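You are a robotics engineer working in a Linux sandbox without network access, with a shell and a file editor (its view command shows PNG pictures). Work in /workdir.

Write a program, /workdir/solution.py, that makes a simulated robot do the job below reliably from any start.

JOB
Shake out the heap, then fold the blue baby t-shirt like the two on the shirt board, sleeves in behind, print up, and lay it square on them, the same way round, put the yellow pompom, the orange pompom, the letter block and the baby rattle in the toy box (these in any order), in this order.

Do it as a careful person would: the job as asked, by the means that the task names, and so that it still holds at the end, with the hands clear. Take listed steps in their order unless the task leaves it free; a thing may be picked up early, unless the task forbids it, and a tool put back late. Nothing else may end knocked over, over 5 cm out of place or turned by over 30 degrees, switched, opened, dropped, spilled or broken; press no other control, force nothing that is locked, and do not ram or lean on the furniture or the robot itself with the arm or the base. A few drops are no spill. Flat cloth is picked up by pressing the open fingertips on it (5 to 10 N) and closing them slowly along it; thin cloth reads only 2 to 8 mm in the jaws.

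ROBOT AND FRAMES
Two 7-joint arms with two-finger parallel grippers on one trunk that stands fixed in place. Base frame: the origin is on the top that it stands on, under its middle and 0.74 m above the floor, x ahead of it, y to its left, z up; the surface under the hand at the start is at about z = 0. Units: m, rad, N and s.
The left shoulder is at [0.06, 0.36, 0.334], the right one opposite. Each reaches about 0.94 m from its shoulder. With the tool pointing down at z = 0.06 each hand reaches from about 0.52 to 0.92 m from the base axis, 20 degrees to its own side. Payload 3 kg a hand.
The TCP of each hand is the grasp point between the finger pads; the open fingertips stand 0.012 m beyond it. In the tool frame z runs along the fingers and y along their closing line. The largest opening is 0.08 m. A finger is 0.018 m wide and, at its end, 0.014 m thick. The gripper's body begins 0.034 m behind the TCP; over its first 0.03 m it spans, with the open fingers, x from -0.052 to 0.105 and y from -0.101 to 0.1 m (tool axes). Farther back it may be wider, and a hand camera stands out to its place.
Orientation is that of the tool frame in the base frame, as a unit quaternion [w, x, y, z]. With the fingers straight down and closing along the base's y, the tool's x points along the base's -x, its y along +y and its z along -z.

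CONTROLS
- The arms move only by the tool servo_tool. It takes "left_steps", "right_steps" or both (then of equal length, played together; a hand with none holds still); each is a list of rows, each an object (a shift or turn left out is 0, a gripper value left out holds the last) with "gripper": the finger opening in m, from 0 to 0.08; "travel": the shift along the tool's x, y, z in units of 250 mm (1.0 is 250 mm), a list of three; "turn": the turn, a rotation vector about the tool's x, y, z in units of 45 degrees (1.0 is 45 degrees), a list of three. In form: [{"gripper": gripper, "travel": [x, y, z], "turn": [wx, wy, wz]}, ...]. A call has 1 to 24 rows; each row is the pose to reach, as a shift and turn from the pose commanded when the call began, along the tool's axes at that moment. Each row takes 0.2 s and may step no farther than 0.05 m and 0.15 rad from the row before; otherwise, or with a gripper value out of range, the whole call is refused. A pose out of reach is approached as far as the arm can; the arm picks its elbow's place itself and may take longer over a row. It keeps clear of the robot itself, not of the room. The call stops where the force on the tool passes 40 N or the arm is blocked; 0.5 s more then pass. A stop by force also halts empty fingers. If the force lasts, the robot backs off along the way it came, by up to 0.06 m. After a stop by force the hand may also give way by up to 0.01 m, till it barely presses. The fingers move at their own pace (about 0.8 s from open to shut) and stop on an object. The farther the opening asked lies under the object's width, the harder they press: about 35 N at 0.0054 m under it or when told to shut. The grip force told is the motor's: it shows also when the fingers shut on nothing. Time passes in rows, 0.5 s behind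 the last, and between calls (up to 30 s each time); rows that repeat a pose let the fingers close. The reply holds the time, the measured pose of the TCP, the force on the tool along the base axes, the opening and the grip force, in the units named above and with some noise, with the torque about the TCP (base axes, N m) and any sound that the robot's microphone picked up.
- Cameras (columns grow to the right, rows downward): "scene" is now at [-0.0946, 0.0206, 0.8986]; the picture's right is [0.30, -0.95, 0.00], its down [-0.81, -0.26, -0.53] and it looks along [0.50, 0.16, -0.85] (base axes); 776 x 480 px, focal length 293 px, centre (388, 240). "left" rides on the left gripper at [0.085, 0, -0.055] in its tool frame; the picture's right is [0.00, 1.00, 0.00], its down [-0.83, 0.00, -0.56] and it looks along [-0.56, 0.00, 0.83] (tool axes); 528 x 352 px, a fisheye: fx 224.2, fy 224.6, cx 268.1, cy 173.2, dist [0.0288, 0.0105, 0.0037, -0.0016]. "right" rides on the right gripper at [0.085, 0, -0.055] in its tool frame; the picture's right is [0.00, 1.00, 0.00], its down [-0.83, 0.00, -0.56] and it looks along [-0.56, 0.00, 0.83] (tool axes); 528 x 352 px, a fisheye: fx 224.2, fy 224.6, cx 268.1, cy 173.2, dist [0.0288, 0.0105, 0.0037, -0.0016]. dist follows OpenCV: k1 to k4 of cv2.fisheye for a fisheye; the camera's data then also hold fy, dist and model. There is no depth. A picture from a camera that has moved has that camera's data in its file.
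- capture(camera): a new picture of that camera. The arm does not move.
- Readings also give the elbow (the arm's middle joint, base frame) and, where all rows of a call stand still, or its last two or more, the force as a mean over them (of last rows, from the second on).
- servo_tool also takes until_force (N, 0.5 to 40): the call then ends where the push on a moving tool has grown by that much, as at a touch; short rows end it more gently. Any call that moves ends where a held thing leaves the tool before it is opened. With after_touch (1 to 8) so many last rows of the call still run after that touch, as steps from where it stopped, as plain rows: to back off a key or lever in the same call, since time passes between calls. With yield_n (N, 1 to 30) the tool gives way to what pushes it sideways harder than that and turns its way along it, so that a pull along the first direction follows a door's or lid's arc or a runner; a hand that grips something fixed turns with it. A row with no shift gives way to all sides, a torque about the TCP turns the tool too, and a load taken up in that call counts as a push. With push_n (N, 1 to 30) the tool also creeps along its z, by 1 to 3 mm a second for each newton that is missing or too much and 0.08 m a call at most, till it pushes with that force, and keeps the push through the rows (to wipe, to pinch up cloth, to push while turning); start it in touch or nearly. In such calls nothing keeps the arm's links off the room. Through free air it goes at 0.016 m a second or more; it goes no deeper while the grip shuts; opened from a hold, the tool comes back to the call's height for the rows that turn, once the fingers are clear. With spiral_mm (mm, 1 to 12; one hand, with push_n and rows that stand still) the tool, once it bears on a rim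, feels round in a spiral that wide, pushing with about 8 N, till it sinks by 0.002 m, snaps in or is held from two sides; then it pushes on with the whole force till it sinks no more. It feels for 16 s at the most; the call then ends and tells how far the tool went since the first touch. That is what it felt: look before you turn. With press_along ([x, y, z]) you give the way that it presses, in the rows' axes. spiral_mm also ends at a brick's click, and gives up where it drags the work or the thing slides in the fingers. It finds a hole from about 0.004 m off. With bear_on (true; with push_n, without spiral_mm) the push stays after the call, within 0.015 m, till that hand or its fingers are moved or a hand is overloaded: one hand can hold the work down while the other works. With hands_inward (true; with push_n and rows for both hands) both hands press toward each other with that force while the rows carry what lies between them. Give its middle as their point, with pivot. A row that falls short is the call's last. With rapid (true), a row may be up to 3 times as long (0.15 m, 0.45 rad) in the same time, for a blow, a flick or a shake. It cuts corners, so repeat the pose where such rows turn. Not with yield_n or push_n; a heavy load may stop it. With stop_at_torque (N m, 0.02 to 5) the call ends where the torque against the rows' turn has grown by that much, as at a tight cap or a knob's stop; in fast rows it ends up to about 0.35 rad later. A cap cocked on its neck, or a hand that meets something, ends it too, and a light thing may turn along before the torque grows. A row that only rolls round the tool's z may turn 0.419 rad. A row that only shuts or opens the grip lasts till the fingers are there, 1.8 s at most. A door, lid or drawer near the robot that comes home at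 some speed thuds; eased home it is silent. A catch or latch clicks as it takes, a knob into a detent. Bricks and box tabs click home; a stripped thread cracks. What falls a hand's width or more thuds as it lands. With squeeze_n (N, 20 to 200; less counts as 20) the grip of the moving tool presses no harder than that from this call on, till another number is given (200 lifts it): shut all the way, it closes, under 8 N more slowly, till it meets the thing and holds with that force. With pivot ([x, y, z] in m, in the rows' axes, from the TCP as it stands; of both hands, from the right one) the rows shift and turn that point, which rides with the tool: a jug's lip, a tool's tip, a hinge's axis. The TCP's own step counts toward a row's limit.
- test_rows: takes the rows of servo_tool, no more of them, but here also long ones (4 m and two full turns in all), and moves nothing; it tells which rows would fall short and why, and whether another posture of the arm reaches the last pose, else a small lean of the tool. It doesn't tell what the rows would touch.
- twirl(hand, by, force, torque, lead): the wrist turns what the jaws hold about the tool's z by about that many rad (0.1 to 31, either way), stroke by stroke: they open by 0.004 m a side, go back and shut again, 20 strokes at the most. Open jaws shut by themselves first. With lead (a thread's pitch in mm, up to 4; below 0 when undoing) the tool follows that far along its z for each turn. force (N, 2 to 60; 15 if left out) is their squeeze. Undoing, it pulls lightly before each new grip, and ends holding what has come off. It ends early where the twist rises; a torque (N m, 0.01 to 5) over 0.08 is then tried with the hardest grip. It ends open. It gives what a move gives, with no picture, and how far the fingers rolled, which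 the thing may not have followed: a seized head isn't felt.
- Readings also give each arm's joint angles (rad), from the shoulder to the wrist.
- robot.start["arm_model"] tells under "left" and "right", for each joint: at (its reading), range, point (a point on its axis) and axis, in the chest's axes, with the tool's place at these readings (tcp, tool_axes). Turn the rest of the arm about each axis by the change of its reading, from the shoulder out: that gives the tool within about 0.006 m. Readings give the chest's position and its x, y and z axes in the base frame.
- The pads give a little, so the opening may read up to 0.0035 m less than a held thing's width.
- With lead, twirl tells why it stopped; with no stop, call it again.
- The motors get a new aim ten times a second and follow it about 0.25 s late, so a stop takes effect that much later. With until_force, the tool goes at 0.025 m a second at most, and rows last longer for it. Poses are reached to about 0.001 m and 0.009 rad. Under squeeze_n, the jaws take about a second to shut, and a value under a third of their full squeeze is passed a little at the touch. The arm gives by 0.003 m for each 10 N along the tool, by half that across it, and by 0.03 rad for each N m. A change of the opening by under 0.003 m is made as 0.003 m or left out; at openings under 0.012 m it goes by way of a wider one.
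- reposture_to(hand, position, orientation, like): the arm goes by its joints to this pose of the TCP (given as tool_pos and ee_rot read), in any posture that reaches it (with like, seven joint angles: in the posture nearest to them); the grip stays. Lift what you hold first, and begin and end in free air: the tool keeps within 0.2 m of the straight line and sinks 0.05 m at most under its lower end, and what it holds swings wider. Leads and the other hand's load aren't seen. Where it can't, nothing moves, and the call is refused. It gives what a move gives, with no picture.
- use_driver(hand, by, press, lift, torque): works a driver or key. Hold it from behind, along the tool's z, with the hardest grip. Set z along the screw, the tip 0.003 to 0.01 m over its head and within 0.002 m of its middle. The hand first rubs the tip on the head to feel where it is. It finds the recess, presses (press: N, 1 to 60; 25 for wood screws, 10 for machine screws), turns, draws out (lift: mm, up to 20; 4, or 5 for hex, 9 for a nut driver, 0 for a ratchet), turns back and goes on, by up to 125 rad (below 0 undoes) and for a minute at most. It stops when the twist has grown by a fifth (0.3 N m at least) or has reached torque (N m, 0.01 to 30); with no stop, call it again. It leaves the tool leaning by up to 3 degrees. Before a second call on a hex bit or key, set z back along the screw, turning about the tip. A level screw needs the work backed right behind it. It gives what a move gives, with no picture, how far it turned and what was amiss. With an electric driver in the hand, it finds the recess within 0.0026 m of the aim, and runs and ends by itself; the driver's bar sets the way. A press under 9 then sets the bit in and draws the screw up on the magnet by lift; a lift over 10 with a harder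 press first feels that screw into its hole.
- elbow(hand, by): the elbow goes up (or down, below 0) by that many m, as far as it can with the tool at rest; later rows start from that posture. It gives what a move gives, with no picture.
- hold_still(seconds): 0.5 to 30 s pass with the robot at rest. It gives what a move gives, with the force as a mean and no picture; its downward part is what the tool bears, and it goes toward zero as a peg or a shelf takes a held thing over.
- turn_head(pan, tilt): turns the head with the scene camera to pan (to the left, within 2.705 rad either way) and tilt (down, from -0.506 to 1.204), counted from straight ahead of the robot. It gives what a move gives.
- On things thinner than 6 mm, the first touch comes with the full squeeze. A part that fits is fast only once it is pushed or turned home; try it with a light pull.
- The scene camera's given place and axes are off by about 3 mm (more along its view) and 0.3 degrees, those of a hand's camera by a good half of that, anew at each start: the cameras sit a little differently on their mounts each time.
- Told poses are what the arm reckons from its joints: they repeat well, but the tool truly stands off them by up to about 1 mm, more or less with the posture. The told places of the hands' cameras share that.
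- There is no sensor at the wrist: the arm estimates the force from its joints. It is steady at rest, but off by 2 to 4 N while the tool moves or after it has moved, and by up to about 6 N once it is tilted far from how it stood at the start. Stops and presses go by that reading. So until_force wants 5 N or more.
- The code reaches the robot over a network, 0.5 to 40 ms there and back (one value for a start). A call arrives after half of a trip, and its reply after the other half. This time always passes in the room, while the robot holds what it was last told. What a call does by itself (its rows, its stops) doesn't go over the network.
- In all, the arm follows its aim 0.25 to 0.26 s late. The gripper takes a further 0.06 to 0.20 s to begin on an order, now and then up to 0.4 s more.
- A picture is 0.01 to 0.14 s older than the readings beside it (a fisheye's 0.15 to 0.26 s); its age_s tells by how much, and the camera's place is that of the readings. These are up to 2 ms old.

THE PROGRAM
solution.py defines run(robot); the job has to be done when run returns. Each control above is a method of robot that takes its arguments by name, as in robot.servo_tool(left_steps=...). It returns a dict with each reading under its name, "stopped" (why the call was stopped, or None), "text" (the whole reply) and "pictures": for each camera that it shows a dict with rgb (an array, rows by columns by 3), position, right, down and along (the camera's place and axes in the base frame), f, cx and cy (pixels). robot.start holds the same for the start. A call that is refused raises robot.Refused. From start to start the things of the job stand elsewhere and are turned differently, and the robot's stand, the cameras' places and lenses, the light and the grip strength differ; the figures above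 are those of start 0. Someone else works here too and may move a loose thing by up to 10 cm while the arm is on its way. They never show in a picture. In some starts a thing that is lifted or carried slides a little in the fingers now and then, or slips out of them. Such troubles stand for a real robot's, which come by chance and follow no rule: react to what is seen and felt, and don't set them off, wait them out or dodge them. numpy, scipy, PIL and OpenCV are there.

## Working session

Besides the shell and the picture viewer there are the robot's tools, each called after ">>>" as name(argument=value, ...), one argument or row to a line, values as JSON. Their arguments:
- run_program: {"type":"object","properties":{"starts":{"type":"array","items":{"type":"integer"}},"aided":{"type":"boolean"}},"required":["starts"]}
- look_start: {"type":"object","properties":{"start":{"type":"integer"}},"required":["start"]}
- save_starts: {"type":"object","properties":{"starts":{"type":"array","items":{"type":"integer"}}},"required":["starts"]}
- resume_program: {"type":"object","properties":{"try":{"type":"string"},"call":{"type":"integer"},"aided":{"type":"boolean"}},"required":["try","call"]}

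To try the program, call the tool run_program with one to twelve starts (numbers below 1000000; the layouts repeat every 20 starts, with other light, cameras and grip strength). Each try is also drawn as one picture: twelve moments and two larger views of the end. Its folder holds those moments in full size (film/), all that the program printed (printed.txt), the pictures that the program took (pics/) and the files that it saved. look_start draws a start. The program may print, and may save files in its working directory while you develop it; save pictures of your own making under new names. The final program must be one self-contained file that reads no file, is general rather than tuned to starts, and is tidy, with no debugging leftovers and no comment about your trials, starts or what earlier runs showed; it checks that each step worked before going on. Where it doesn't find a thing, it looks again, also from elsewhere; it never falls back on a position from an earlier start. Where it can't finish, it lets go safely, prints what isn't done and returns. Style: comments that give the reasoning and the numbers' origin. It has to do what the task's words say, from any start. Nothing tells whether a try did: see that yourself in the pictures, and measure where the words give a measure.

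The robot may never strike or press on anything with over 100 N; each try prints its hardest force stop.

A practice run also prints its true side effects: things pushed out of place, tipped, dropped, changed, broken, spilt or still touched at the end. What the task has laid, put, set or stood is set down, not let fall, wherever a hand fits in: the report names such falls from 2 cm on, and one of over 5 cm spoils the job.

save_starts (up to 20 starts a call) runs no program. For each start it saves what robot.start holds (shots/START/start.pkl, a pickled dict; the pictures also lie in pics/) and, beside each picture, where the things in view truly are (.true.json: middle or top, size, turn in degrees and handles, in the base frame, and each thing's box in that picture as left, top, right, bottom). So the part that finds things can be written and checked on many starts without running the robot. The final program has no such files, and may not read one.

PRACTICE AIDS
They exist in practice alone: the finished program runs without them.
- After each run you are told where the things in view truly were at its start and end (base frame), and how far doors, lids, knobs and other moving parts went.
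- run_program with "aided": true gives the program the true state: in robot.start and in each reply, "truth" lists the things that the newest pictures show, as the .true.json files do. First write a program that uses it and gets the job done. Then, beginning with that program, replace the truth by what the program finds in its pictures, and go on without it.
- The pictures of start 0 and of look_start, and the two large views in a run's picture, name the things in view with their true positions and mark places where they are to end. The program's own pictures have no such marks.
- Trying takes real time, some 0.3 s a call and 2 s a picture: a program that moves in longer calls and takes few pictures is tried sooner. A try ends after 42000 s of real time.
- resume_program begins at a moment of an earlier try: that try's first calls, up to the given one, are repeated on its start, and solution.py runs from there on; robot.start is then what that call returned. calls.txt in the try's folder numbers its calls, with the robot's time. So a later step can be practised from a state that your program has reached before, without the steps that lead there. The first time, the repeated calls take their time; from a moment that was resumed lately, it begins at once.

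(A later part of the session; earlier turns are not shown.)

```bash
cd /workdir; cat src/62_fold.py src/65_stack.py
```

```text
# ---------------------------------------------------------------- folding

class Piece:
    """The shirt, partly or wholly folded, as a hand's camera sees it from above; its place is its middle."""

    def __init__(self, blob, place):
        low, high = span(place, blob)
        self.blob, self.place, self.sides = blob, Place(place.world((low + high) / 2), place.heading), high - low
        self.fill = blob.area / self.sides.prod()

    def shoulders(self, bite):
        """Two points that lie `bite` inside its collar end; with that end away from the robot, the left hand has the first."""
        top, own = self.sides[0] / 2, self.place.own(self.blob.points)
        low, high = span(self.place, self.blob, top - 0.035, top - 0.015)[:, 1]
        # Far out the jaws hold the turned-in sleeves too; nearer than 0.108 to each other the hands would touch.
        asides = (low + high) / 2 + np.array([1, -1]) * np.clip((high - low) / 2 - 0.013, 0.054, 0.066)
        return np.array([(own[np.abs(own[:, 1] - aside) < 0.005, 0].max(initial=top - 0.02) - bite, aside) for aside in asides])

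    def outline(self):
        """Points round it and round the body of a hand that stands on it."""
        return edge_points(rectangle(*np.maximum(self.sides, 0.2)), 0.03)[0]


class Strip(Piece):
    """The shirt with its sides turned in. It is folded across with its collar or its hem toward the robot."""

    HEADINGS, SEEN_FROM = np.radians(np.r_[0:41:10, 180:221:10]), 0.42

    def __init__(self, blob, heading):
        place = Place(blob.centre, heading)
        for _ in range(3):
            own = place.own(blob.points)
            slope, aside = np.polyfit(*own[np.abs(own[:, 0]) < 0.12].T, 1)
            place = Place(place.world((0, aside)), place.heading + np.arctan(slope))
        super().__init__(blob, place)
        note('strip', self.place.at, np.degrees(self.place.heading).round(1), 'sides', self.sides, 'fill', round(self.fill, 2))
        if self.sides[0] < SHIRT_LENGTH - 0.04 or self.sides[1] > PILE_SIZE[1] + 0.03:
            raise Setback('the shirt does not lie in a straight strip')
        self.grips = self.shoulders(STRIP_BITE)
        # Its upper half becomes the top of the bundle and has to cover the lower.
        note('upper', np.diff(span(self.place, blob, 0.02, 0.1)[:, 1]))
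        if np.diff(span(self.place, blob, 0.02, 0.1)[:, 1]) < 2 * SIDE_EDGE - 0.024:
            raise Setback('the sides of the shirt are turned in too far')

    def cost(self, plan, place, shifts):
        return plan.fold(place.world(self.grips), place.world(CROSS_CREASE), shifts)[0]


class Bundle(Piece):
    """The folded shirt. It is carried over with its collar away from the robot, as the pile lies."""

    HEADINGS, SEEN_FROM = np.radians(np.arange(-10, 51, 10)), 0.274

    def __init__(self, blob, heading):
        duck = GRID[blob.view.duck() & blob.mask]
        if len(duck) < 100:
            raise Setback('the print of the folded shirt does not show')
        # The print lies some 0.035 toward the fold, away from the collar; in doubt the expected heading decides.
        ways, collar = blob.block()[0].heading + np.arange(4) * np.pi / 2, blob.centre - duck.mean(0) + 0.012 * unit(heading)
        rough = Piece(blob, Place(blob.centre, ways[(unit(ways) @ collar).argmax()]))
        super().__init__(blob, Outline(BUNDLE * rough.sides).settle(rough.place, blob))
        self.duck, self.duck_area = self.place.own(duck.mean(0)), len(duck) * CELL ** 2
        # Hung from shoulders and hem together, it is shut at both ends, and nothing in it can unroll.
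        self.grips = self.shoulders(BUNDLE_BITE)
        self.drop = self.sides[0] / 2 + self.grips[:, 0].mean()
        note('bundle', self.place.at, np.degrees(self.place.heading).round(1), 'sides', self.sides, 'fill', round(self.fill, 2), 'duck', self.duck, len(duck), 'grips', self.grips.ravel())

    def cost(self, plan, place, shifts):
        """The pile can be brought to 0.28 on its right."""
        return (plan.hanging_up(place, self.grips, 0.0, shifts)[0]
                + plan.stacking(Place(place.at - (0, 0.28), 0.15), self.grips, shifts)[0])

    def square(self):
        """Of the pile's size, filling its rectangle but for neck and shoulders, and with the print in the middle.

        The job allows 0.025 on the size; a blurred edge makes it seem 0.003 larger.
        """
        return np.abs(self.sides - 0.003 - PILE_SIZE).max() < 0.021 and self.fill > 0.85 and abs(self.duck[1]) < 0.02

    def smooth(self):
        """Pleats in the top hide a part of the print, which covers 0.0028 when flat."""
        return self.duck_area > 0.0023

    def lies_on(self, pile):
        """Whether it lies square on the pile; the job allows edges 0.025 inside the pile's or 0.015 over them."""
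        over = span(pile, self.blob) * [[-1], [1]] - PILE_SIZE / 2
        note('over', over.ravel(), 'turn', np.degrees(wrap(self.place.heading - pile.heading)).round(1))
        return -0.022 < over.min() and over.max() < 0.014 and abs(wrap(self.place.heading - pile.heading)) < 0.17


class Folder:
    """Folds the flat shirt, and slides it to where two hands close together can work on it."""

    def __init__(self, shirt):
        self.shirt, self.rig, self.desk, self.plan = shirt, shirt.rig, shirt.desk, shirt.plan

    def look_at(self, kind, place):
        return kind(self.shirt.look_closely(place.at, kind.SEEN_FROM), place.heading)

    def slide(self, piece, goal):
        """Slide it toward a place under both fingertips; cloth holds better to them and to itself than to the desk.

        A stroke turns by 1.4 rad at most, which the wrist can always do. Gives the place where it should now be.
        """
        start, turn = piece.place, wrap(goal.heading - piece.place.heading)
        swerves, places = lattice(*2 * [np.arange(-0.12, 0.121, 0.004)]), [start]
        for t in np.linspace(0, 1.4 / max(abs(turn), 1.4), 7)[1:]:
            place = Place(start.at + t * (goal.at - start.at), start.heading + t * turn)
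            costs = 50 * self.plan.overlap(place.world(piece.outline()), swerves, 0.012) + length(swerves) ** 2
            places.append(Place(place.at + swerves[costs.argmin()], place.heading))
        # The fingertips stand on the turned-in sides, which are equally thick.
        facing = facing_for('right', start.at, start.heading + np.pi / 2, like=wrist_middle('right', places[3].at) - places[3].heading + start.heading)
        way = [Pose(place.at, PINCH_HEIGHT, facing + place.heading - start.heading, 0.08) for place in places]
        note('slide cloth to', places[-1].at, np.degrees(places[-1].heading).round(), 'goal', goal.at, np.degrees(goal.heading).round())
        self.rig.move({'right': [way[0].raised(0.14), way[0].raised(0.055)]})
        self.rig.feel_down({'right': way[0].raised(0.009)})
        z = self.rig.pose('right').z
        if z > FINGERTIP + 0.02:
            raise Setback('the hand did not get down onto the shirt')
        self.rig.play(self.rig.paths({'right': [pose.but(z=z) for pose in way[:1] + way]}, 0.02, 0.1), push_n=7)
        self.rig.move({'right': self.rig.pose('right').raised(0.1)})
        return places[-1]

    def bring(self, piece, slack):
        """Slide it till its place costs no more than `slack` over the best; gives it as last seen."""
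        middles = lattice(np.arange(0.36, 0.53, 0.01), self.desk.lane + np.arange(-0.17, 0.09, 0.01))
        for _ in range(5):
            found = []
            for heading in piece.HEADINGS:
                place = Place((0, 0), heading)
                costs = piece.cost(self.plan, place, middles) + self.plan.overlap(place.world(piece.outline()), middles, 0.02)
                costs += 0.001 * length(middles - piece.place.at) ** 2
                found.append((costs.min() + 0.00003 * wrap(heading - piece.place.heading) ** 2, Place(middles[costs.argmin()], heading)))
            least, goal = min(found, key=lambda option: option[0])
            note('bring costs', np.sqrt([piece.cost(self.plan, piece.place, np.zeros(2)), least]))
            if piece.cost(self.plan, piece.place, np.zeros(2)) < least + slack:
                break
            piece = self.look_at(type(piece), self.slide(piece, goal))
        return piece

    def turn_over(self, blob, grips, crease, layers, bite, sway=0.0):
        """Carry points of the shirt's edge over a crease; gives whether that was done."""
        try:
            way = self.shirt.way_to_fold(grips, crease)
            if way is None:
                raise Setback('the arms cannot make the next fold')
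            note('fold leans', [round(float(p.lean @ unit(p.facing)), 2) for p in way[0].values()])
            if len(grips) == 2:
                poses = self.shirt.scoop(blob, *way, 0.0, bite)
            else:
                poses, corrected = self.shirt.pinch(blob, *way, 0.0, bite, slide=0.01)
                crease = corrected(crease)
            self.shirt.carry(arcs(poses, crease, layers, sway), step=0.03)
        except Setback as setback:
            report(setback)
            self.shirt.put_down()
            return False
        self.shirt.release(list(poses), -unit(way[1]))
        return True

    def fold_side(self, place, blob, side, layers):
        """Turn a side in by its sleeve, then by whatever still stands out; gives the last look."""
        for pinches in itertools.count():
            rim = place.own(blob.rim) * (1, side)
            note('side', side, 'edges', np.array([rim[(rim[:, 0] > a) & (rim[:, 0] < a + 0.04), 1].max(initial=0) for a in np.arange(0, 0.3, 0.04)]))
            along, out = rim[rim[:, 0] > 0.012].T
            if out.max() < SIDE_EDGE + 0.016:
                return blob
            if pinches == 4:
                raise Setback('a side of the shirt did not fold in straight')
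            # While the sleeve still stands out beyond the side seam, it is taken near the middle of its cuff.
            sleeve = out[along > 0.17].max() > 0.135
            k = (out - sleeve * 0.45 * np.abs(along - SIDE_GRIPS[0, 0])).argmax()
            bite = min(BITE, 0.55 * (out[k] - SIDE_EDGE))
            crease = SIDE_CREASE if sleeve else np.array([(0, SIDE_EDGE), (1, SIDE_EDGE)])
            self.turn_over(blob, place.world([(along[k], side * (out[k] - bite))]), place.world(crease * (1, side)), layers, bite, sleeve * SWAY)
            blob = self.shirt.look_closely(place.world((SHIRT_LENGTH / 2, 0)), Strip.SEEN_FROM)
            # Turning a side in shifts the rest by less than 0.01, and the collar may have been curled by as much.
            if np.abs(beyond(blob.polygon, place.world(KEEL))).max() > 0.025:
                raise Setback('the shirt is not where it was left')

    def fold(self):
        """Fold both sides in behind, then the collar down over the hem, which turns the print up; gives the bundle."""
        place, blob = self.shirt.open_out()
        for layers, side in enumerate((1, -1), 2):
            blob = self.fold_side(place, blob, side, layers)
        strip = Strip(blob, place.heading)
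        for slack in (0.015 ** 2, 0.008 ** 2, 0.008 ** 2):
            strip = self.bring(strip, slack)
            self.rig.park()
            if self.turn_over(strip.blob, strip.place.world(strip.grips), strip.place.world(CROSS_CREASE), 4, STRIP_BITE):
                self.rig.park(['left'])
                return self.look_at(Bundle, Place(strip.place.world(BUNDLE_AT), strip.place.heading + np.pi))
            strip = self.look_at(Strip, strip.place)
        raise Setback('the shirt did not fold across')


# ---------------------------------------------------------------- onto the pile

# Nearer to the robot the right arm is folded up, and farther off or to the right the left one is stretched out.
DOCK = np.array([0.44, -0.35])


def hop(held, heading, landing, turn, drop):
    """The hands' paths from a pinch at the shoulders of a bundle with that heading to the poses that let it go.

    They rise and sink on arcs round its fold, because dragged cloth would take the pile's top shirt along.
    """
    def shifted(poses, way, back, rise):
        return each(poses, lambda pose: pose.but(at=pose.at - back * unit(way), z=pose.z + rise, grip=0))

    top, radius = max(held['left'].z, landing['left'].z) + drop + 0.04, drop - 0.02
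    lifting = [shifted(held, heading, 0.8 * drop * (1 - np.cos(a)), (top - held['left'].z) * np.sin(a))
               for a in np.radians((15, 40, 65, 90))]
    laying = [shifted(landing, heading + turn, drop - 0.005, top - landing['left'].z)]
    laying += [shifted(landing, heading + turn, radius * (1 - np.sin(a)) + 0.015 * (0.5 - a / np.pi), radius * np.cos(a))
               for a in np.radians((0, 25, 45, 65, 90))]
    # In between they keep their distance while their line turns.
    first, last = Place(points_of(lifting[-1]).mean(0), 0), Place(points_of(laying[0]).mean(0), turn)
    for t in np.linspace(0, 1, 2 + int(abs(turn) / 0.35))[1:-1]:
        now = Place(first.at + t * (last.at - first.at), t * turn)
        lifting.append({hand: Pose(now.world(first.own(pose.at)), top, pose.facing + now.heading, 0,
                                   turned((1 - t) * pose.lean + t * turned(landing[hand].lean, -turn), now.heading))
                        for hand, pose in lifting[3].items()})
    return {hand: [stage[hand] for stage in lifting + laying] for hand in HANDS}


class Stacker:
    """Brings the folded shirt onto the pile, which is fetched to where both hands reach it."""

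    def __init__(self, folder, board):
        self.folder, self.board, self.shirt = folder, board, folder.shirt
        self.rig, self.desk, self.plan = folder.rig, folder.desk, folder.plan

    def dock(self, bundle):
        """The place of the board at which the bundle is best carried over, with 0.02 to spare."""
        middles, found = lattice(np.arange(0.39, 0.48, 0.02), np.arange(-0.5, -0.3, 0.01)), []
        takes = self.plan.hanging_up(bundle.place, bundle.grips)[1]
        for heading in np.radians(np.arange(-20, 41, 10)):
            board = Place((0, 0), heading)
            room = functools.partial(room_among, [(board, BOARD_SIZE, BOARD_TOP), (board, PILE_SIZE, PILE_TOP)])
            costs = (self.plan.stacking(board, bundle.grips, middles - (0, 0.01))[0] + 0.02 * length(middles - DOCK) ** 2
                     + 0.0002 * heading ** 2 + 4 * lack(room(bundle.blob.rim[::4] - middles[:, None], 0).min(1), 0.04)
                     + sum(lack(hand_room(room, pose, -middles), 0.025) for take in takes[:1] for pose in take.values()))
            found.append((costs.min(), Place(middles[costs.argmin()], heading)))
        note('dock cost', np.sqrt(min(f[0] for f in found)).round(3))
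        return min(found, key=lambda option: option[0])[1]

    def carry_over(self, bundle):
        """Hang the bundle up by its shoulders and lay it on the pile."""
        self.rig.park()
        start, goal, grips, ground = bundle.place, self.desk.pile, bundle.grips, self.desk.ground(bundle.place.at)
        turn = wrap(goal.heading - start.heading)
        takes, lays = self.plan.hanging_up(start, grips, ground)[1], self.plan.stacking(goal, grips)[1]
        for take, landing in itertools.product(takes[:4], lays[:3]):
            paths = hop(take, start.heading, landing, turn, bundle.drop)
            if self.shirt.can({hand: descent(take[hand], start.heading) + paths[hand] for hand in HANDS}):
                break
        else:
            raise Setback('the arms cannot carry the folded shirt over')
        note('hop to', goal.at, np.degrees(goal.heading).round(), 'leans', [round(float(length(p.lean)), 2) for p in (*take.values(), *landing.values())], 'costs', np.sqrt([self.plan.hanging_up(start, grips, ground)[0], self.plan.stacking(goal, grips)[0]]))
        held = self.shirt.scoop(bundle.blob, take, start.heading, ground, BUNDLE_BITE)
        self.shirt.carry(hop(held, start.heading, landing, turn, bundle.drop), step=0.03)
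        self.shirt.release(HANDS, unit(goal.heading))
        self.rig.park(['left'])

    def stack(self, bundle, fussy):
        """Bring the bundle to lie square on the pile. If `fussy`, an untidy one is a setback at once."""
        slack = 0.02 ** 2
        for _ in range(5):
            on_pile = self.desk.ground(bundle.place.at) > 0
            placed = on_pile and bundle.lies_on(self.board.find())
            # Hanging may still draw pleats out, but it won't change the outline.
            if not (bundle.square() and (bundle.smooth() or not on_pile)) and (fussy or placed):
                raise Setback('the shirt is not folded neatly')
            if placed:
                return
            try:
                if not on_pile:
                    bundle = self.folder.bring(bundle, slack)
                    self.board.slide(self.dock(bundle), 0.022, bundle.blob.block())
                    bundle = self.folder.look_at(Bundle, bundle.place)
                self.carry_over(bundle)
                place = self.desk.pile
            except Setback as setback:
                report(setback)
                self.shirt.put_down()
                place, slack = Place(self.shirt.look().centre, bundle.place.heading), 0.008 ** 2
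            bundle = self.folder.look_at(Bundle, place)
        raise Setback('the folded shirt does not come to lie square on the pile')
```

```bash
cd /workdir; cat src/55_model.py
```

```text
# ---------------------------------------------------------------- the shirt's shape

# The shirt's own axes: the first runs from the hem to the collar, the second across. The outline
# was measured on the shirt lying flat: hem, side, armpit, sleeve, shoulder, neck.
HALF_SHIRT = np.array([(0, 0), (0, 0.128), (0.192, 0.130), (0.181, 0.180), (0.249, 0.215), (0.304, 0.117),
                       (0.341, 0.048), (0.331, 0.028), (0.328, 0)])
SHIRT = Outline(np.vstack([HALF_SHIRT, HALF_SHIRT[-2:0:-1] * (1, -1)]))
SHIRT_LENGTH, PRINT_AT = 0.341, np.array([0.22, 0])
KEEL = np.array([(0, 0), (0.341, 0.045), (0.341, -0.045)])     # points of the edge that no side fold moves
# Folded, it has the fold at one end and the collar at the other; this outline is in shares of its sides.
BUNDLE = np.array([(-0.5, -0.48), (0.38, -0.48), (0.5, -0.28), (0.42, 0), (0.5, 0.28), (0.38, 0.48), (-0.5, 0.48)])

BITE = 0.022            # a pinch takes in this much cloth from the edge

# A side is turned in so that its edge lies here, since the strip widens by 0.015 in the cross fold.
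# The bend takes up cloth, most under the sleeve, so the crease that the hand goes over lies farther out there.
SIDE_EDGE, SIDE_CREASE = 0.074, np.array([(0, 0.069), (0.32, 0.086)])
SWAY = 0.022            # a sleeve swings this far toward the hem, or the taut side seam would drag the hem along
SIDE_GRIPS = np.array([(0.232, 0.206 - BITE), (0.022, 0.128 - BITE)])     # the sleeve and the hem's corner
CROSS_GRIPS = np.array([(0.295, 0.066), (0.295, -0.066)])
# Counted from the strip's middle: the cross fold that leaves the upper half nearly as long as the pile and the
# hem 0.025 behind the collar's tips, and where the middle of the bundle then lies, after its bend has taken up some 0.03.
CROSS_CREASE, BUNDLE_AT = np.array([(-0.013, 0), (-0.013, 1)]), np.array([-0.11, 0])
# A bite at the shoulders has to reach the turned-in sleeves, and in the bundle the hem too.
STRIP_BITE, BUNDLE_BITE = 0.029, 0.036
# What stood up in the jaws comes to lie this much farther from the hands than it was at the pinch.
OVERSHOOT = 0.003


class Hold:
    """Two points by which the shirt hangs open, because it lies to one side of their line."""

    def __init__(self, *grips):
        self.grips = np.array(grips)
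        line = Place(self.grips.mean(0), bearing(self.grips[1] - self.grips[0]) + np.pi / 2)
        if line.own((SHIRT_LENGTH / 2, 0))[0] > 0:
            line.heading += np.pi
        ahead, aside = line.own(SHIRT.points).T
        self.out, self.drop = line.heading, -ahead.min()
        near = (ahead > -0.06) & (np.abs(aside) < length(self.grips[1] - self.grips[0]) / 2 + 0.035)
        self.edge, self.half = Outline(SHIRT.polygon, near), aside[near] > 0

    def find(self, places, blob):
        """A place of the shirt at which its own edge shows round both points, or None."""
        # Pleats may have drawn this edge a few cm toward the rest of the shirt. With three quarters
        # of the shirt open, an edge that is off the outline is only wavy.
        for place in places + [self.edge.settle(place, blob, within=0.04) for place in places[:1]]:
            shown = self.edge.shown(place, blob)
            least = 0 if blob.area > 0.075 and place is places[0] else 0.5 if self is HEM else 0.4
            if (min(shown[self.half].mean(), shown[~self.half].mean()) >= least
                    and beyond(blob.polygon, place.world(self.grips)).max() < 0.012):
                return place
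        return None


# Hung from the shoulders, the shirt lands with open sleeves; hung from the hem, with a smooth body. The holds
# by a side serve to bring those two free.
HEM, SHOULDERS = Hold((BITE, 0.112), (BITE, -0.112)), Hold((0.288, 0.105), (0.288, -0.105))
HOLDS = [HEM, SHOULDERS, Hold(*SIDE_GRIPS), Hold(*SIDE_GRIPS * (1, -1))]
# The two corners that lie farthest apart; the half with the shoulders hangs lower.
DIAGONAL = Hold((0.02, -0.11), (0.235, 0.19))


def print_is_up(place, blob):
    # A flap may cover most of the duck; its head alone is some 80 cells.
    return (length(place.own(GRID[blob.view.duck() & blob.hull().mask]) - PRINT_AT) < 0.045).sum() > 25


def lies_flat(place, blob):
    """Nothing sticks out and the body lies open.

    The sleeves go inside, so they may be curled, as long as one that is tucked under stays outside the crease.
    """
    missing, rim = beyond(blob.polygon, place.world(SHIRT.points)), place.own(blob.rim)
    along, across = np.abs(SHIRT.points).T
    body, collar, sleeves = (along < 0.16) | (across < 0.11), along > 0.31, rim[rim[:, 0] > 0.16, 1]
    return (SHIRT.shown(place, blob)[body].mean() > 0.7 and beyond(SHIRT.polygon, rim).max() < 0.025
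            and missing[body].max() < 0.024 and missing[collar].max() < 0.02 and min(sleeves.max(), -sleeves.min()) > 0.148)


def span(place, blob, first=-1.0, last=1.0):
    """The least and greatest own coordinates of a blob, within a stretch along its first axis."""
    own = place.own(blob.points)
    own = own[(own[:, 0] > first) & (own[:, 0] < last)]
    if not len(own):
        raise Setback('the shirt is not where it was left')
    return np.percentile(own, [0.3, 99.7], axis=0)


def side_folds(place):
    """The grips and creases for turning in the sides of a shirt that lies flat at a place."""
    return [(place.world([grip * (1, side)]), place.world(SIDE_CREASE * (1, side))) for side in (1, -1) for grip in SIDE_GRIPS]


def mirrored(points, crease):
    line = Place(crease[0], bearing(crease[1] - crease[0]))
    return line.world(line.own(points) * (1, -1))


# ---------------------------------------------------------------- planning for two hands

PINCH_OPENING = 0.04    # so the outer finger lands beside the cloth and sweeps the edge up
PINCH_HEIGHT = FINGERTIP + 0.003
LAY_HEIGHT = FINGERTIP + 0.008      # laid cloth is let go just over its two layers
DRAG = 0.025            # laid cloth is drawn on by this much, which pulls it straight
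WIPE = 0.03             # the opened jaws go on by this much, which lays the held edge down
# Leaning the hands makes room between the arms. In a pinch both fingertips have to stay level.
PINCH_LEANS = np.array([0, 0.12, -0.12, 0.24, -0.24, 0.32, -0.32])
FREE_LEANS = np.vstack([(0, 0), *(lean * unit(np.arange(8) * np.pi / 4) for lean in (0.2, 0.4))])
MOST_CROSSING = 1.8     # beyond this the arms would have to cross
ROUND_COST = 0.05 ** 2  # what it is worth to be spared taking the shirt up once more
SLIDE_COST = 0.025 ** 2     # or sliding it


def crossing(points):
    """How far the line from the right hand to the left is turned from that of the shoulders."""
    return wrap(bearing(points[0] - points[1]) - np.pi / 2)


def left_first(points):
    return points if points[0, 1] > points[1, 1] else points[::-1]


def points_of(poses):
    return np.array([poses[hand].at for hand in HANDS])


def astride(pose, out, bite=BITE):
    """The open hand's pose for a pinch: its inner finger stands where the shut jaws will."""
    opening = PINCH_OPENING + max(bite - BITE, 0)
    return pose.but(at=pose.at + unit(out) * opening / 2, grip=opening)


class Planner:
    """Chooses poses and places by their cost: 0 with room to spare, else the squares of the lacking gaps.

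    Pairs of points list the left hand's first. With `shifts`, a cost is given for each shift of the whole.
    """

    def __init__(self, desk):
        self.desk = desk

    def crowding(self, hand, pose, shifts):
        """The cost of one pose. The limits of the arms are set on the safe side, those of the room are not."""
        at = pose.at + shifts
        gap = np.minimum(hand_room(self.desk.room, pose, shifts), self.desk.room(at, pose.z - FINGERTIP) - 0.01)
        return (9 * lack(gap, 0.014) + strain(hand, at + WRIST * pose.lean, pose.z) + 0.0005 * pose.lean @ pose.lean
                + 0.01 * lack(WRIST_RANGE - 0.1, np.abs(wrap(pose.facing - wrist_middle(hand, at)))))

    def leaning(self, stages, leans, shifts):
        """The cost of both hands' poses in some stages, at their best leans, and the best few pairs of leans."""
        cost = 0
        for poses in stages:
            own = [np.stack([self.crowding(hand, poses[hand].but(lean=lean), shifts) for lean in leans], -1) for hand in HANDS]
            left, right = (poses[hand].at + shifts[..., None, :] + WRIST * leans for hand in HANDS)
            cost = (cost + own[0][..., :, None] + own[1][..., None, :] + jostling(left[..., :, None, :], right[..., None, :, :])
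                    + 0.002 * lack(0.6, abs(crossing(points_of(poses)))))
        ranks = cost.reshape(-1, len(leans) ** 2).min(0).argsort()[:8]
        return cost.min((-1, -2)), [dict(zip(HANDS, leans[list(divmod(rank, len(leans)))])) for rank in ranks]

    def pinch(self, points, out, shifts=np.zeros(2), ground=0.0, then=()):
        """The cost of a pinch at an edge that faces `out`, and its best few pairs of poses.

        The cameras are turned outward. `then` lists the points and heights to which the hands go on.
        """
        facing = out + np.pi / 2 * np.sign(wrap(bearing(points[0] - points[1]) - out))
        poses = {hand: Pose(at, ground + PINCH_HEIGHT, facing + turn) for hand, at, turn in zip(HANDS, points, (np.pi, 0))}
        stages = [each(poses, lambda pose: astride(pose, out))]
        stages += [{hand: poses[hand].but(at=at, z=z) for hand, at in zip(HANDS, later)} for later, z in then]
        cost, ranks = self.leaning(stages, np.outer(PINCH_LEANS, unit(facing)), shifts)
        return cost, [{hand: poses[hand].but(lean=leans[hand]) for hand in HANDS} for leans in ranks]

    def carried(self, poses, points, z, shifts=np.zeros(2)):
        """The cost and the poses of two hands that have gone to other points, turning with their line."""
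        turn = crossing(points) - crossing(points_of(poses))
        poses = {hand: Pose(at, z, poses[hand].facing + turn) for hand, at in zip(HANDS, points)}
        cost, ranks = self.leaning([poses], FREE_LEANS, shifts)
        return cost, {hand: poses[hand].but(lean=ranks[0][hand]) for hand in HANDS}

    def takings(self, place, hold, shifts=np.zeros(2)):
        """The ways to take a hold, as cost, pairs of poses and which hand has which point of the shirt."""
        return [(*self.pinch(place.world(grips), place.heading + hold.out, shifts), grips)
                for grips in (hold.grips, hold.grips[::-1]) if abs(crossing(place.world(grips))) < MOST_CROSSING]

    def taking(self, place, hold, shifts):
        return np.min([taking[0] for taking in self.takings(place, hold, shifts)], 0)

    def fold(self, grips, crease, shifts=np.zeros(2)):
        """The cost, the best few poses and the outward bearing for carrying points over a crease.

        One point is taken by the right hand, which reaches both sides of the shirt.
        """
        out = bearing(grips[0] - mirrored(grips[0], crease))
        if len(grips) == 1:
            poses = [Pose(grips[0], PINCH_HEIGHT, facing, lean=lean * unit(facing))
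                     for facing in (out - np.pi / 2, out + np.pi / 2) for lean in PINCH_LEANS]
            costs = np.array([self.crowding('right', astride(pose, out), shifts) for pose in poses])
            return costs.min(0), [{'right': poses[k]} for k in costs.reshape(len(poses), -1).min(1).argsort()[:8]], out
        ways = [self.pinch(points, out, shifts, then=[(mirrored(points, crease), 2 * PINCH_HEIGHT)])
                for points in (grips, grips[::-1]) if abs(crossing(points)) < MOST_CROSSING]
        return np.min([way[0] for way in ways], 0), min(ways, key=lambda way: way[0].min())[1], out

    def hanging_up(self, place, grips, ground=0.0, shifts=np.zeros(2)):
        """The cost and the best few pairs of poses for hanging the bundle up by its shoulders."""
        if abs(crossing(place.world(grips))) > MOST_CROSSING:
            return np.ones(shifts.shape[:-1]), []
        return self.pinch(place.world(grips), place.heading, shifts, ground, then=[(place.world(grips - (0.11, 0)), ground + 0.19)])

    def stacking(self, place, grips, shifts=np.zeros(2)):
        """The same for laying it on the pile; the fingertips stop 0.012 higher, over its four layers."""
        return self.hanging_up(place, grips - (OVERSHOOT, 0), PILE_TOP + 0.012, shifts)

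    def overlap(self, points, shifts, wanted):
        return lack(self.desk.room(points + shifts[..., None, :], 0.002).min(-1), wanted)

    def landings(self, hold, grips, poses, up=None):
        """Where to lay a held shirt, best first, as cost, place, the hands' last points and their way.

        If it will lie print down, which `up` (how it lay) tells, it has to be easy to fold there; else to take again.
        """
        middles, found = lattice(np.arange(0.34, 0.56, 0.02), self.desk.lane + np.arange(-0.18, 0.05, 0.01)), []
        following = HEM if hold is SHOULDERS else SHOULDERS
        for flip, heading in itertools.product((False, True), np.radians(np.arange(0, 360, 10))):
            place, face = Place(-SHIRT_LENGTH / 2 * unit(heading), heading), -1 if flip else 1
            ends, way = place.world(grips * (1, face)), unit(heading + face * hold.out)
            if abs(crossing(ends)) > MOST_CROSSING:
                continue
            lies = [place]
            if hold is DIAGONAL:
                # It isn't known which hand has the sleeve, so the mirror image is as likely.
                lies.append(Place(mirrored(place.at, ends.mean(0) + np.outer((0, 1), way)), 2 * bearing(way) - heading))
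            cost = 0
            for lie in lies:
                cloth = lie.world(SHIRT.points[::3])
                cloth = cloth[(cloth - ends[0]) @ way < 0.03]
                cost += (self.overlap(cloth, middles, 0.015) + self.overlap(cloth, middles - DRAG * way, 0.005)
                         + 0.001 * self.overlap(cloth, middles, 0.1)) / len(lies)
                if flip == up:
                    across = self.fold(lie.world(CROSS_GRIPS), lie.world(CROSS_CREASE + (SHIRT_LENGTH / 2, 0)), middles)[0]
                    cost += (sum(self.fold(*fold, middles)[0] for fold in side_folds(lie)) + np.minimum(across, SLIDE_COST)
                             + 0.2 * self.taking(lie, following, middles))
                else:
                    cost += (ROUND_COST + self.taking(lie, following, middles)) / len(lies)
            cost += self.carried(poses, ends - (hold.drop + 2 * DRAG) * way, hold.drop + 0.1, middles)[0]
            cost += self.carried(poses, ends, LAY_HEIGHT, middles)[0]
            best = middles[cost.argmin()]
            found.append((cost.min(), Place(place.at + best, heading), ends + best, way))
        return sorted(found, key=lambda landing: landing[0])

    def spread(self, poses, middle, line, apart, z):
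        return self.carried(poses, middle + np.outer((0.5, -0.5), apart * unit(line + np.pi / 2)), z)[1]

    def laying(self, poses, ends, way, drop):
        """The hands' paths from a hold to hanging behind the landing, and from there down onto it."""
        start, height = points_of(poses), drop + 0.11
        first, last, apart = crossing(start), crossing(ends), length(start[0] - start[1])
        # The edge that stands in the jaws comes to lie 0.012 farther on than they are.
        here, there = start.mean(0), ends.mean(0) - 0.012 * way
        behind = there - (drop + 2 * DRAG) * way
        # The hands keep their distance while their line turns, so the cloth stays spread.
        lifting = [(here + t * (behind - here), first + t * (last - first), height)
                   for t in np.linspace(0, 1, 2 + int(abs(last - first) / 0.4))]
        # Going down as fast as ahead lays the cloth without drawing it; the last stretch draws it straight.
        laying = [(behind, last, drop + 0.035), (there - DRAG * way, last, LAY_HEIGHT + 0.02), (there, last, LAY_HEIGHT)]
        stages = [each(poses, lambda pose: pose.but(z=max(pose.z, 0.08)))]
        stages += [self.spread(poses, middle, line, apart, z) for middle, line, z in lifting + laying]
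        return [{hand: [stage[hand] for stage in part] for hand in HANDS} for part in (stages[:-3], stages[-3:])]
```

```bash
cd /workdir; cat src/60_shirt.py
```

```text
# ---------------------------------------------------------------- handling the shirt

ROUNDS, FOLDINGS = 22, 5    # in all, the shirt is taken up this often at most to get it flat, and folded this often


def edge_near(on_cloth, at, out, bite, slide):
    """A point near `at` that lies `bite` inside an edge facing `out`; it may slide along that edge."""
    runs, found = np.arange(-0.09, 0.05, 0.002), []
    for aside in np.arange(-slide, slide + 0.001, 0.005):
        ray = Place(at, out).world(np.column_stack([runs, np.full(len(runs), aside)]))
        # The middle half of a finger has to be on the cloth.
        inside = np.all([on_cloth(ray + side * unit(out + np.pi / 2)) for side in (-0.004, 0.004)], 0)
        last = len(runs) - 1 - inside[::-1].argmax()
        if 8 <= last < len(runs) - 1 and inside[last - 8:last].all():
            # The edge of a corner that is tucked under falls back faster than this allows for.
            found.append((runs[last] - 0.7 * abs(aside), ray[last] - bite * unit(out)))
    if not found:
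        raise Setback('the edge of the shirt is no longer where it was seen')
    return max(found, key=lambda option: option[0])[1]


def descent(pose, out):
    """The open hand's way down to a pinch."""
    return [astride(pose, out).raised(pose.z + 0.125), astride(pose, out)]


def arcs(poses, crease, layers, sway=0.0):
    """The paths of pinched cloth over a crease to its mirror image, flat enough to leave it slack.

    On the way they swing by `sway` toward the crease's first point.
    """
    goals, swing = {}, sway * unit(bearing(crease[0] - crease[1]))
    for hand, pose in poses.items():
        end = mirrored(pose.at, crease)
        middle, rise = (pose.at + end) / 2, np.clip(0.42 * length(end - pose.at), 0.04, 0.09)
        # Each layer of the shirt lies about 0.005 thick.
        low = FINGERTIP + 0.005 * (layers + 1)
        goals[hand] = [pose.but(at=middle + (pose.at - middle) * np.cos(t) + swing * np.sin(t),
                                z=pose.z + (low - pose.z) * t / np.pi + rise * np.sin(t)) for t in np.linspace(0, np.pi, 9)[1:]]
    return goals


class Shirt:
    """Everything that is done to the blue shirt."""

    def __init__(self, rig, desk):
        self.rig, self.desk, self.plan = rig, desk, Planner(desk)
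        self.holding, self.shaken, self.stretches, self.rounds = set(), False, 0, 0

    # ---- looking

    def seen_by(self, cameras, z=0.004):
        blob = TopView([self.rig.picture(camera) for camera in cameras], z).shirt()
        if blob is None:
            raise Setback('the shirt is not in view')
        return blob

    def look(self):
        """The shirt from the head, with the arms out of the way; failing that, from a hand."""
        self.rig.park()
        try:
            return self.seen_by(['scene'])
        except Setback:
            self.rig.move({'left': Pose((0.3, 0.2), 0.45, -0.5), 'right': Pose((0.3, -0.3), 0.45, 0)}, rest=1)
            return self.seen_by(HANDS)

    def look_closely(self, middle, z):
        """The whole shirt from the right hand's camera, which is better aligned than the head's."""
        for higher in (0, 0.04):
            self.rig.aim_for({'right': overhead('right', middle, self.desk.ground(middle) + z + higher)}, rest=1)
            blob = self.seen_by(['right'], self.desk.ground(middle) + 0.008)
            if blob.whole and length(blob.centre - middle) < 0.06:
                return blob
            middle = blob.centre
        raise Setback('the shirt is not where it was left')

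    # ---- handling cloth

    def can(self, goals):
        """Whether the hands have room all along their paths, and the arms can follow."""
        poses = itertools.chain(*self.rig.paths(goals, 0.03, 0.3).values())
        return all(hand_room(self.desk.room, pose) > -0.003 for pose in poses) and self.rig.reaches(goals)

    def hover(self, blob, poses, out, ground, bite):
        """Look from just above a pinch; gives that look, where `blob` lies in it, and the share of the rim that agrees."""
        self.rig.move(each(poses, lambda pose: astride(pose, out, bite).raised(ground + 0.14)), rest=1)
        near, known = self.seen_by(poses, ground + 0.004), Outline(blob.polygon - blob.centre)
        shift = known.settle(Place(blob.centre, 0), near)
        return near, shift, np.mean(np.abs(beyond(known.polygon, shift.own(near.rim))) < 0.008)

    def pinch(self, blob, poses, out, ground=0.0, bite=BITE, slide=0.03):
        """Pinch the edge of thin cloth at one or two poses, which were planned on `blob`.

        The last look puts them right; the correction is given back as a function of points.
        """
        near, shift, agreed = self.hover(blob, poses, out, ground, bite)
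        if agreed < 0.6:
            shift = Place(blob.centre, 0)

        def corrected(points):
            return shift.world(points - blob.centre)

        def on_cloth(points):
            return np.where(near.view.sees(points), beyond(near.polygon, points), beyond(corrected(blob.polygon), points)) < 0

        out += shift.heading
        poses = each(poses, lambda pose: pose.but(at=edge_near(on_cloth, corrected(pose.at), out, bite, slide),
                                                  facing=pose.facing + shift.heading))
        return self.close_on(poses, out, ground, bite), corrected

    def scoop(self, blob, poses, out, ground, bite):
        """Pinch the shoulders of the folded shirt.

        Seen aslant it seems up to 0.012 narrower a side, so the last look only tells whether it is still there.
        """
        _, shift, agreed = self.hover(blob, poses, out, ground, bite)
        if agreed < 0.45 or length(shift.at - blob.centre) > 0.015:
            raise Setback('the shirt is not where it was left')
        # The inner finger stands on 0.005 of pressed cloth; this tilt brings the outer one down to the desk.
        return self.close_on(poses, out, ground, bite, tilt=0.09)

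    def close_on(self, poses, out, ground, bite, tilt=0.0):
        """Set the open fingers astride an edge that faces `out`, press and shut them; gives the poses of the hold."""
        starts = each(poses, lambda pose: astride(pose, out, bite))
        starts = each(starts, lambda start: start.but(at=start.at + FINGERTIP * tilt * unit(out), lean=start.lean + tilt * unit(out)))
        if any(hand_room(self.desk.room, start) < -0.005 for start in starts.values()):
            raise Setback('there is no room for the hand at the edge of the shirt')
        self.rig.move(each(starts, lambda start: start.raised(ground + 0.045)))
        self.rig.feel_down(each(starts, lambda start: start.raised(ground + 0.008)))
        # Pressed, even the folded shirt is only 0.007 thick; a hand that stops much higher has met something else.
        if any(self.rig.pose(hand).z > ground + FINGERTIP + 0.018 for hand in poses):
            raise Setback('a hand did not get down to the cloth')
        # The hand follows the closing jaws so that the inner finger stands still and drags nothing.
        paths = {}
        for hand in poses:
            start, opening = self.rig.pose(hand), starts[hand].grip
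            paths[hand] = [start.but(at=start.at - unit(out) * shut / 2, z=start.z - tilt * shut / 4, grip=opening - shut)
                           for shut in opening * np.array([0, 0, 0.2, 0.4, 0.6, 0.8, 1])]
        self.holding |= set(poses)
        self.rig.play(paths, push_n=7)
        # Easing off the desk keeps the last squeeze from wedging the fingers against it.
        self.rig.play({hand: [self.rig.pose(hand).but(z=self.rig.pose(hand).z + 0.002, grip=0)] for hand in poses})
        self.check_hold()
        return {hand: pose.but(z=self.rig.pose(hand).z, grip=0) for hand, pose in poses.items()}

    def check_hold(self):
        # Empty jaws read 0; the thinnest hold reads 0.0015.
        if any(self.rig.opening(hand) < 0.0007 for hand in self.holding):
            raise Setback('the cloth is not in the jaws')

    def carry(self, goals, **options):
        self.rig.move(goals, **options)
        self.check_hold()

    def release(self, hands, way=np.zeros(2), room=None):
        """Let go, and wipe the edge that stood in the jaws down along `way`, as far as there is room."""
        self.rig.grip({hand: self.rig.opening(hand) + 0.014 for hand in hands})
        self.holding -= set(hands)
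        room, goals = room or self.desk.room, {}
        for hand in hands:
            pose, runs = self.rig.pose(hand), np.linspace(0, WIPE, 7)[:, None] * way
            # The leading finger ends 0.025 ahead of the TCP.
            free = (hand_room(room, pose, runs) > 0.002) & (room(pose.at + runs + 0.025 * way, pose.z - FINGERTIP) > 0.004)
            pose = pose.but(at=pose.at + runs[max(np.cumprod(free).sum() - 1, 0)])
            goals[hand] = [pose, pose, pose.but(z=pose.z + 0.04), pose.but(z=pose.z + 0.09, grip=PINCH_OPENING)]
        self.rig.aim_for(goals, step=0.03)

    def shake(self, times):
        """Jerk the hands down and up by 0.08, as fast as rows go."""
        paths = {}
        for hand in self.holding:
            pose = self.rig.pose(hand)
            paths[hand] = [pose.but(z=pose.z - 0.08), pose] * times + [pose]
        self.rig.play(paths, rapid=True)
        self.check_hold()

    def put_down(self):
        """After a setback: free the hands, laying what still hangs in them down along the lane."""
        held = [hand for hand in self.holding if self.rig.opening(hand) > 0.0007 and self.rig.pose(hand).z > 0.1][:1]
        free = [hand for hand in HANDS if hand not in held]
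        self.holding = set()
        self.rig.grip(dict.fromkeys(free, PINCH_OPENING))
        self.rig.park(free)
        for hand in held:
            pose, facing = self.rig.pose(hand), -0.6 if hand == 'left' else 0.6
            self.rig.aim_for({hand: [pose.but(z=0.45, lean=(0, 0)), Pose((0.53, self.desk.lane), 0.45, facing),
                                     Pose((0.3, self.desk.lane), 0.06, facing)]})
            self.release([hand])

    # ---- shaking out

    def pinch_tip(self, hand, blob, merit, bite=BITE):
        """Pinch the shirt at the best point of its rim that the hand has room for."""
        tried = []
        for point in blob.rim[np.argsort(-merit(blob.rim))]:
            if any(length(point - other) < 0.025 for other in tried):
                continue
            tried.append(point)
            out = bearing(point - blob.points[length(blob.points - point) < 0.045].mean(0))
            at = point - bite * unit(out)
            ground = self.desk.ground(at)
            pose = Pose(at, ground + PINCH_HEIGHT, facing_for(hand, at, out, like=-0.5 if hand == 'left' else 0.4))
            start = astride(pose, out)
            # Nearer to its shoulder than 0.29 the arm is folded up.
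            if (hand_room(self.desk.room, start) > 0.004 and self.desk.room(start.at, ground + 0.005) > -0.004
                    and length(start.at - SHOULDER[hand]) > 0.29 and self.can({hand: [*descent(pose, out), pose]})):
                return self.pinch(blob, {hand: pose}, out, ground, bite, slide=0.015)[0][hand]
        raise Setback('no edge of the shirt can be reached')

    def loosen(self, blob):
        """Lift the heap by its rim, shake it and draw it toward the robot: a corner trails farthest."""
        lane = self.desk.lane
        hand, facing = ('left', -0.6) if length(blob.centre - SHOULDER['left']) < 0.72 else ('right', 0.4)
        self.rig.move({hand: Pose(blob.centre - 0.02 * unit(facing), 0.28, facing, PINCH_OPENING)}, rest=1)
        blob = self.seen_by([hand], self.desk.ground(blob.centre) + 0.012)
        # A deep grip would lift the heap as a clump, so the point that stands out most is taken.
        pose = self.pinch_tip(hand, blob, lambda rim: length(rim - blob.centre), bite=0.03)
        # From corner to corner the shirt is 0.43 long.
        high = Pose((0.45, lane + 0.02), 0.53, facing)
        self.carry({hand: [pose.but(z=pose.z + 0.135), high]})
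        self.shake(3)
        self.shaken = True
        near = 0.21 if hand == 'left' else 0.28
        self.carry({hand: [high.but(at=(0.53, lane), z=0.45), high.but(at=(0.53, lane), z=0.36), high.but(at=(near, lane), z=0.04)]})
        self.release([hand])

    def stretch_out(self, blob, toward):
        """Hang the shirt from the corner that lies farthest `toward`, then from that and the lowest one.

        Laid down from there it is smooth, with at most a fold along the line between the two.
        """
        lane, far = self.desk.lane, min(self.desk.wall - 0.11, 0.65)
        pose = self.pinch_tip('right', blob, lambda rim: rim @ unit(toward))
        high, low = Pose((0.27, lane), 0.55, 0.3), Pose((far, lane), 0.05, 0)
        self.carry({'right': [pose.but(z=0.15), high]})
        self.shake(3)
        self.carry({'right': [high.but(at=(0.22, lane), z=0.44), low]})
        poses = {'left': self.pinch_tip('left', self.seen_by(['scene'], 0.008), lambda rim: -rim[:, 0]), 'right': low}
        # The left hand swings away from the right arm; then both draw apart till the cloth is taut.
        apart, middle, line = length(poses['left'].at - low.at), np.array([0.45, lane + 0.1]), 0.9
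        hanging = self.plan.spread(poses, middle, line, apart - 0.02, 0.36)
        self.carry({hand: [poses[hand].but(z=0.1, at=poses[hand].at - (0.01 * (hand == 'right'), 0)), hanging[hand]] for hand in HANDS})
        poses = self.tauten(hanging, min(apart + 0.05, 0.4))
        # If this has been needed before, the best landing didn't serve, so a later one is begun with.
        self.stretches += 1
        for cost, target, ends, way in self.plan.landings(DIAGONAL, DIAGONAL.grips, poses)[3 * (self.stretches - 1):]:
            lifting, laying = self.plan.laying(poses, ends, way, DIAGONAL.drop)
            if self.can({hand: lifting[hand] + laying[hand] for hand in HANDS}):
                note('stretch to', target.world((0.17, 0)), np.degrees(target.heading).round(), 'way', np.degrees(bearing(way)).round(), 'cost', np.sqrt(cost).round(3))
                return self.lay(poses, ends, way, DIAGONAL.drop)
        raise Setback('there is no room to lay the shirt down')

    def tauten(self, poses, most):
        """Draw the hands apart till the cloth pulls, or to the most that can lie between them."""
        line = poses['left'].at - poses['right'].at
        if most - length(line) < 0.006:
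            return poses
        step, signs = unit(bearing(line)), {'left': 0.5, 'right': -0.5}
        goals = {hand: poses[hand].but(at=poses[hand].at + signs[hand] * (most - length(line)) * step) for hand in HANDS}
        slack = 0.008 if self.rig.play(self.rig.paths(goals, 0.008, 0.1), until_force=5) else 0
        self.check_hold()
        return {hand: poses[hand].but(at=self.rig.pose(hand).at - signs[hand] * slack * step) for hand in HANDS}

    # ---- laying out flat, print down

    def way_to_fold(self, grips, crease):
        """The best poses from which the arms can carry points over a crease, and the edge's bearing; or None."""
        _, ranked, out = self.plan.fold(grips, crease)
        for poses in ranked:
            over = arcs(poses, crease, 3)
            if self.can({hand: descent(pose, out) + over[hand] for hand, pose in poses.items()}):
                return poses, out
        return None

    def lay(self, poses, ends, way, drop, width=0):
        """Lift the shirt, draw out pleats till the hands are `width` apart, shake it and lay it down."""
        lifting = self.plan.laying(poses, ends, way, drop)[0]
        self.carry(lifting)
        poses = self.tauten({hand: lifting[hand][-1] for hand in HANDS}, width)
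        self.shake(2)
        self.carry(self.plan.laying(poses, ends, way, drop)[1], step=0.035)
        self.release(HANDS, way)

    def options(self, place, blob, hold):
        """The ways to take a hold and lay the shirt anew, as cost, poses and landing."""
        up, out = print_is_up(place, blob) if hold in (HEM, SHOULDERS) else None, place.heading + hold.out
        for cost, ranked, grips in self.plan.takings(place, hold):
            for poses in itertools.islice((poses for poses in ranked if self.can(each(poses, lambda pose: descent(pose, out)))), 1):
                for more, *landing in self.plan.landings(hold, grips, poses, up)[:12]:
                    yield cost + more, poses, out, *landing

    def choose(self, places, blob, handicaps):
        """The best hold that shows and that the arms can take and lay down, with its poses and landing; or None."""
        options = [(cost + handicap, hold, *rest) for hold, handicap in handicaps.items()
                   if (place := hold.find(places, blob)) for cost, *rest in self.options(place, blob, hold)]
        for cost, hold, poses, out, target, ends, way in sorted(options, key=lambda option: option[0]):
            lifting, laying = self.plan.laying(poses, ends, way, hold.drop)
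            if self.can({hand: descent(poses[hand], out) + lifting[hand] + laying[hand] for hand in HANDS}):
                note('lay_out', HOLDS.index(hold), 'to', target.world((0.17, 0)), np.degrees(target.heading).round(), 'cost', np.sqrt(cost).round(3), 'best', np.sqrt(min(o[0] for o in options)).round(3), 'crossing', np.degrees([crossing(points_of(poses)), crossing(ends)]).round())
                return hold, poses, out, ends, way
        return None

    def open_out(self):
        """Shake the shirt out and bring it to lie flat and print down where it can be folded; gives place and look."""
        taken, failed = [], []
        while self.rounds < ROUNDS:
            self.rounds += 1
            try:
                blob = self.look()
                places = SHIRT.find(blob)
                place, flat = places[0], lies_flat(places[0], blob)
                # A fold across the shirt lets either end match the outline, so close rivals count too.
                places = [rival for rival in places if SHIRT.score(rival, blob) > 0.55 * SHIRT.score(place, blob)]
                note('open_out: area', round(blob.area, 4), 'shown', SHIRT.shown(place, blob).mean().round(2), 'flat', flat, 'up', print_is_up(place, blob), 'holds', [HOLDS.index(h) for h in HOLDS if h.find(places, blob)], 'at', place.world((0.17, 0)), np.degrees(place.heading).round())
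                if self.shaken and blob.area > 0.08 and not print_is_up(place, blob):
                    close = self.look_closely(blob.centre, 0.42)
                    settled = SHIRT.settle(place, close)
                    flat = lies_flat(settled, close)
                    note('close: flat', flat, 'area', round(close.area, 4), settled.world((0.17, 0)), np.degrees(settled.heading).round(1), 'costs', [np.sqrt(self.plan.fold(*f)[0]).round(3).item() for f in side_folds(settled)])
                    self.rig.park()
                    if flat and all(self.way_to_fold(*fold) for fold in side_folds(settled)):
                        return settled, close
                # Even folded twice the shirt covers more than this.
                heaped, choice = not self.shaken or blob.area < 0.035, None
                if not heaped and len(taken) < 5:
                    # A hold that has just left the shirt rumpled yields to the other; a failed one isn't tried again.
                    handicaps = {hold: ROUND_COST * (0.3 * (hold is HEM) + 1.5 * ([hold] == taken[-1:] and not flat))
                                 for hold in HOLDS if hold not in failed}
                    choice = self.choose(places, blob, handicaps)
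                if choice:
                    hold, poses, out, ends, way = choice
                    failed.append(hold)
                    self.lay(self.pinch(blob, poses, out)[0], ends, way, hold.drop, length(ends[0] - ends[1]))
                    taken.append(hold)
                else:
                    taken = []
                    if heaped:
                        self.loosen(blob)
                        blob = self.look()
                    self.stretch_out(blob, 0 if heaped else np.pi / 2)
                failed = []
            except Setback as setback:
                report(setback)
                self.put_down()
        raise GiveUp('the shirt could not be laid out flat')
```

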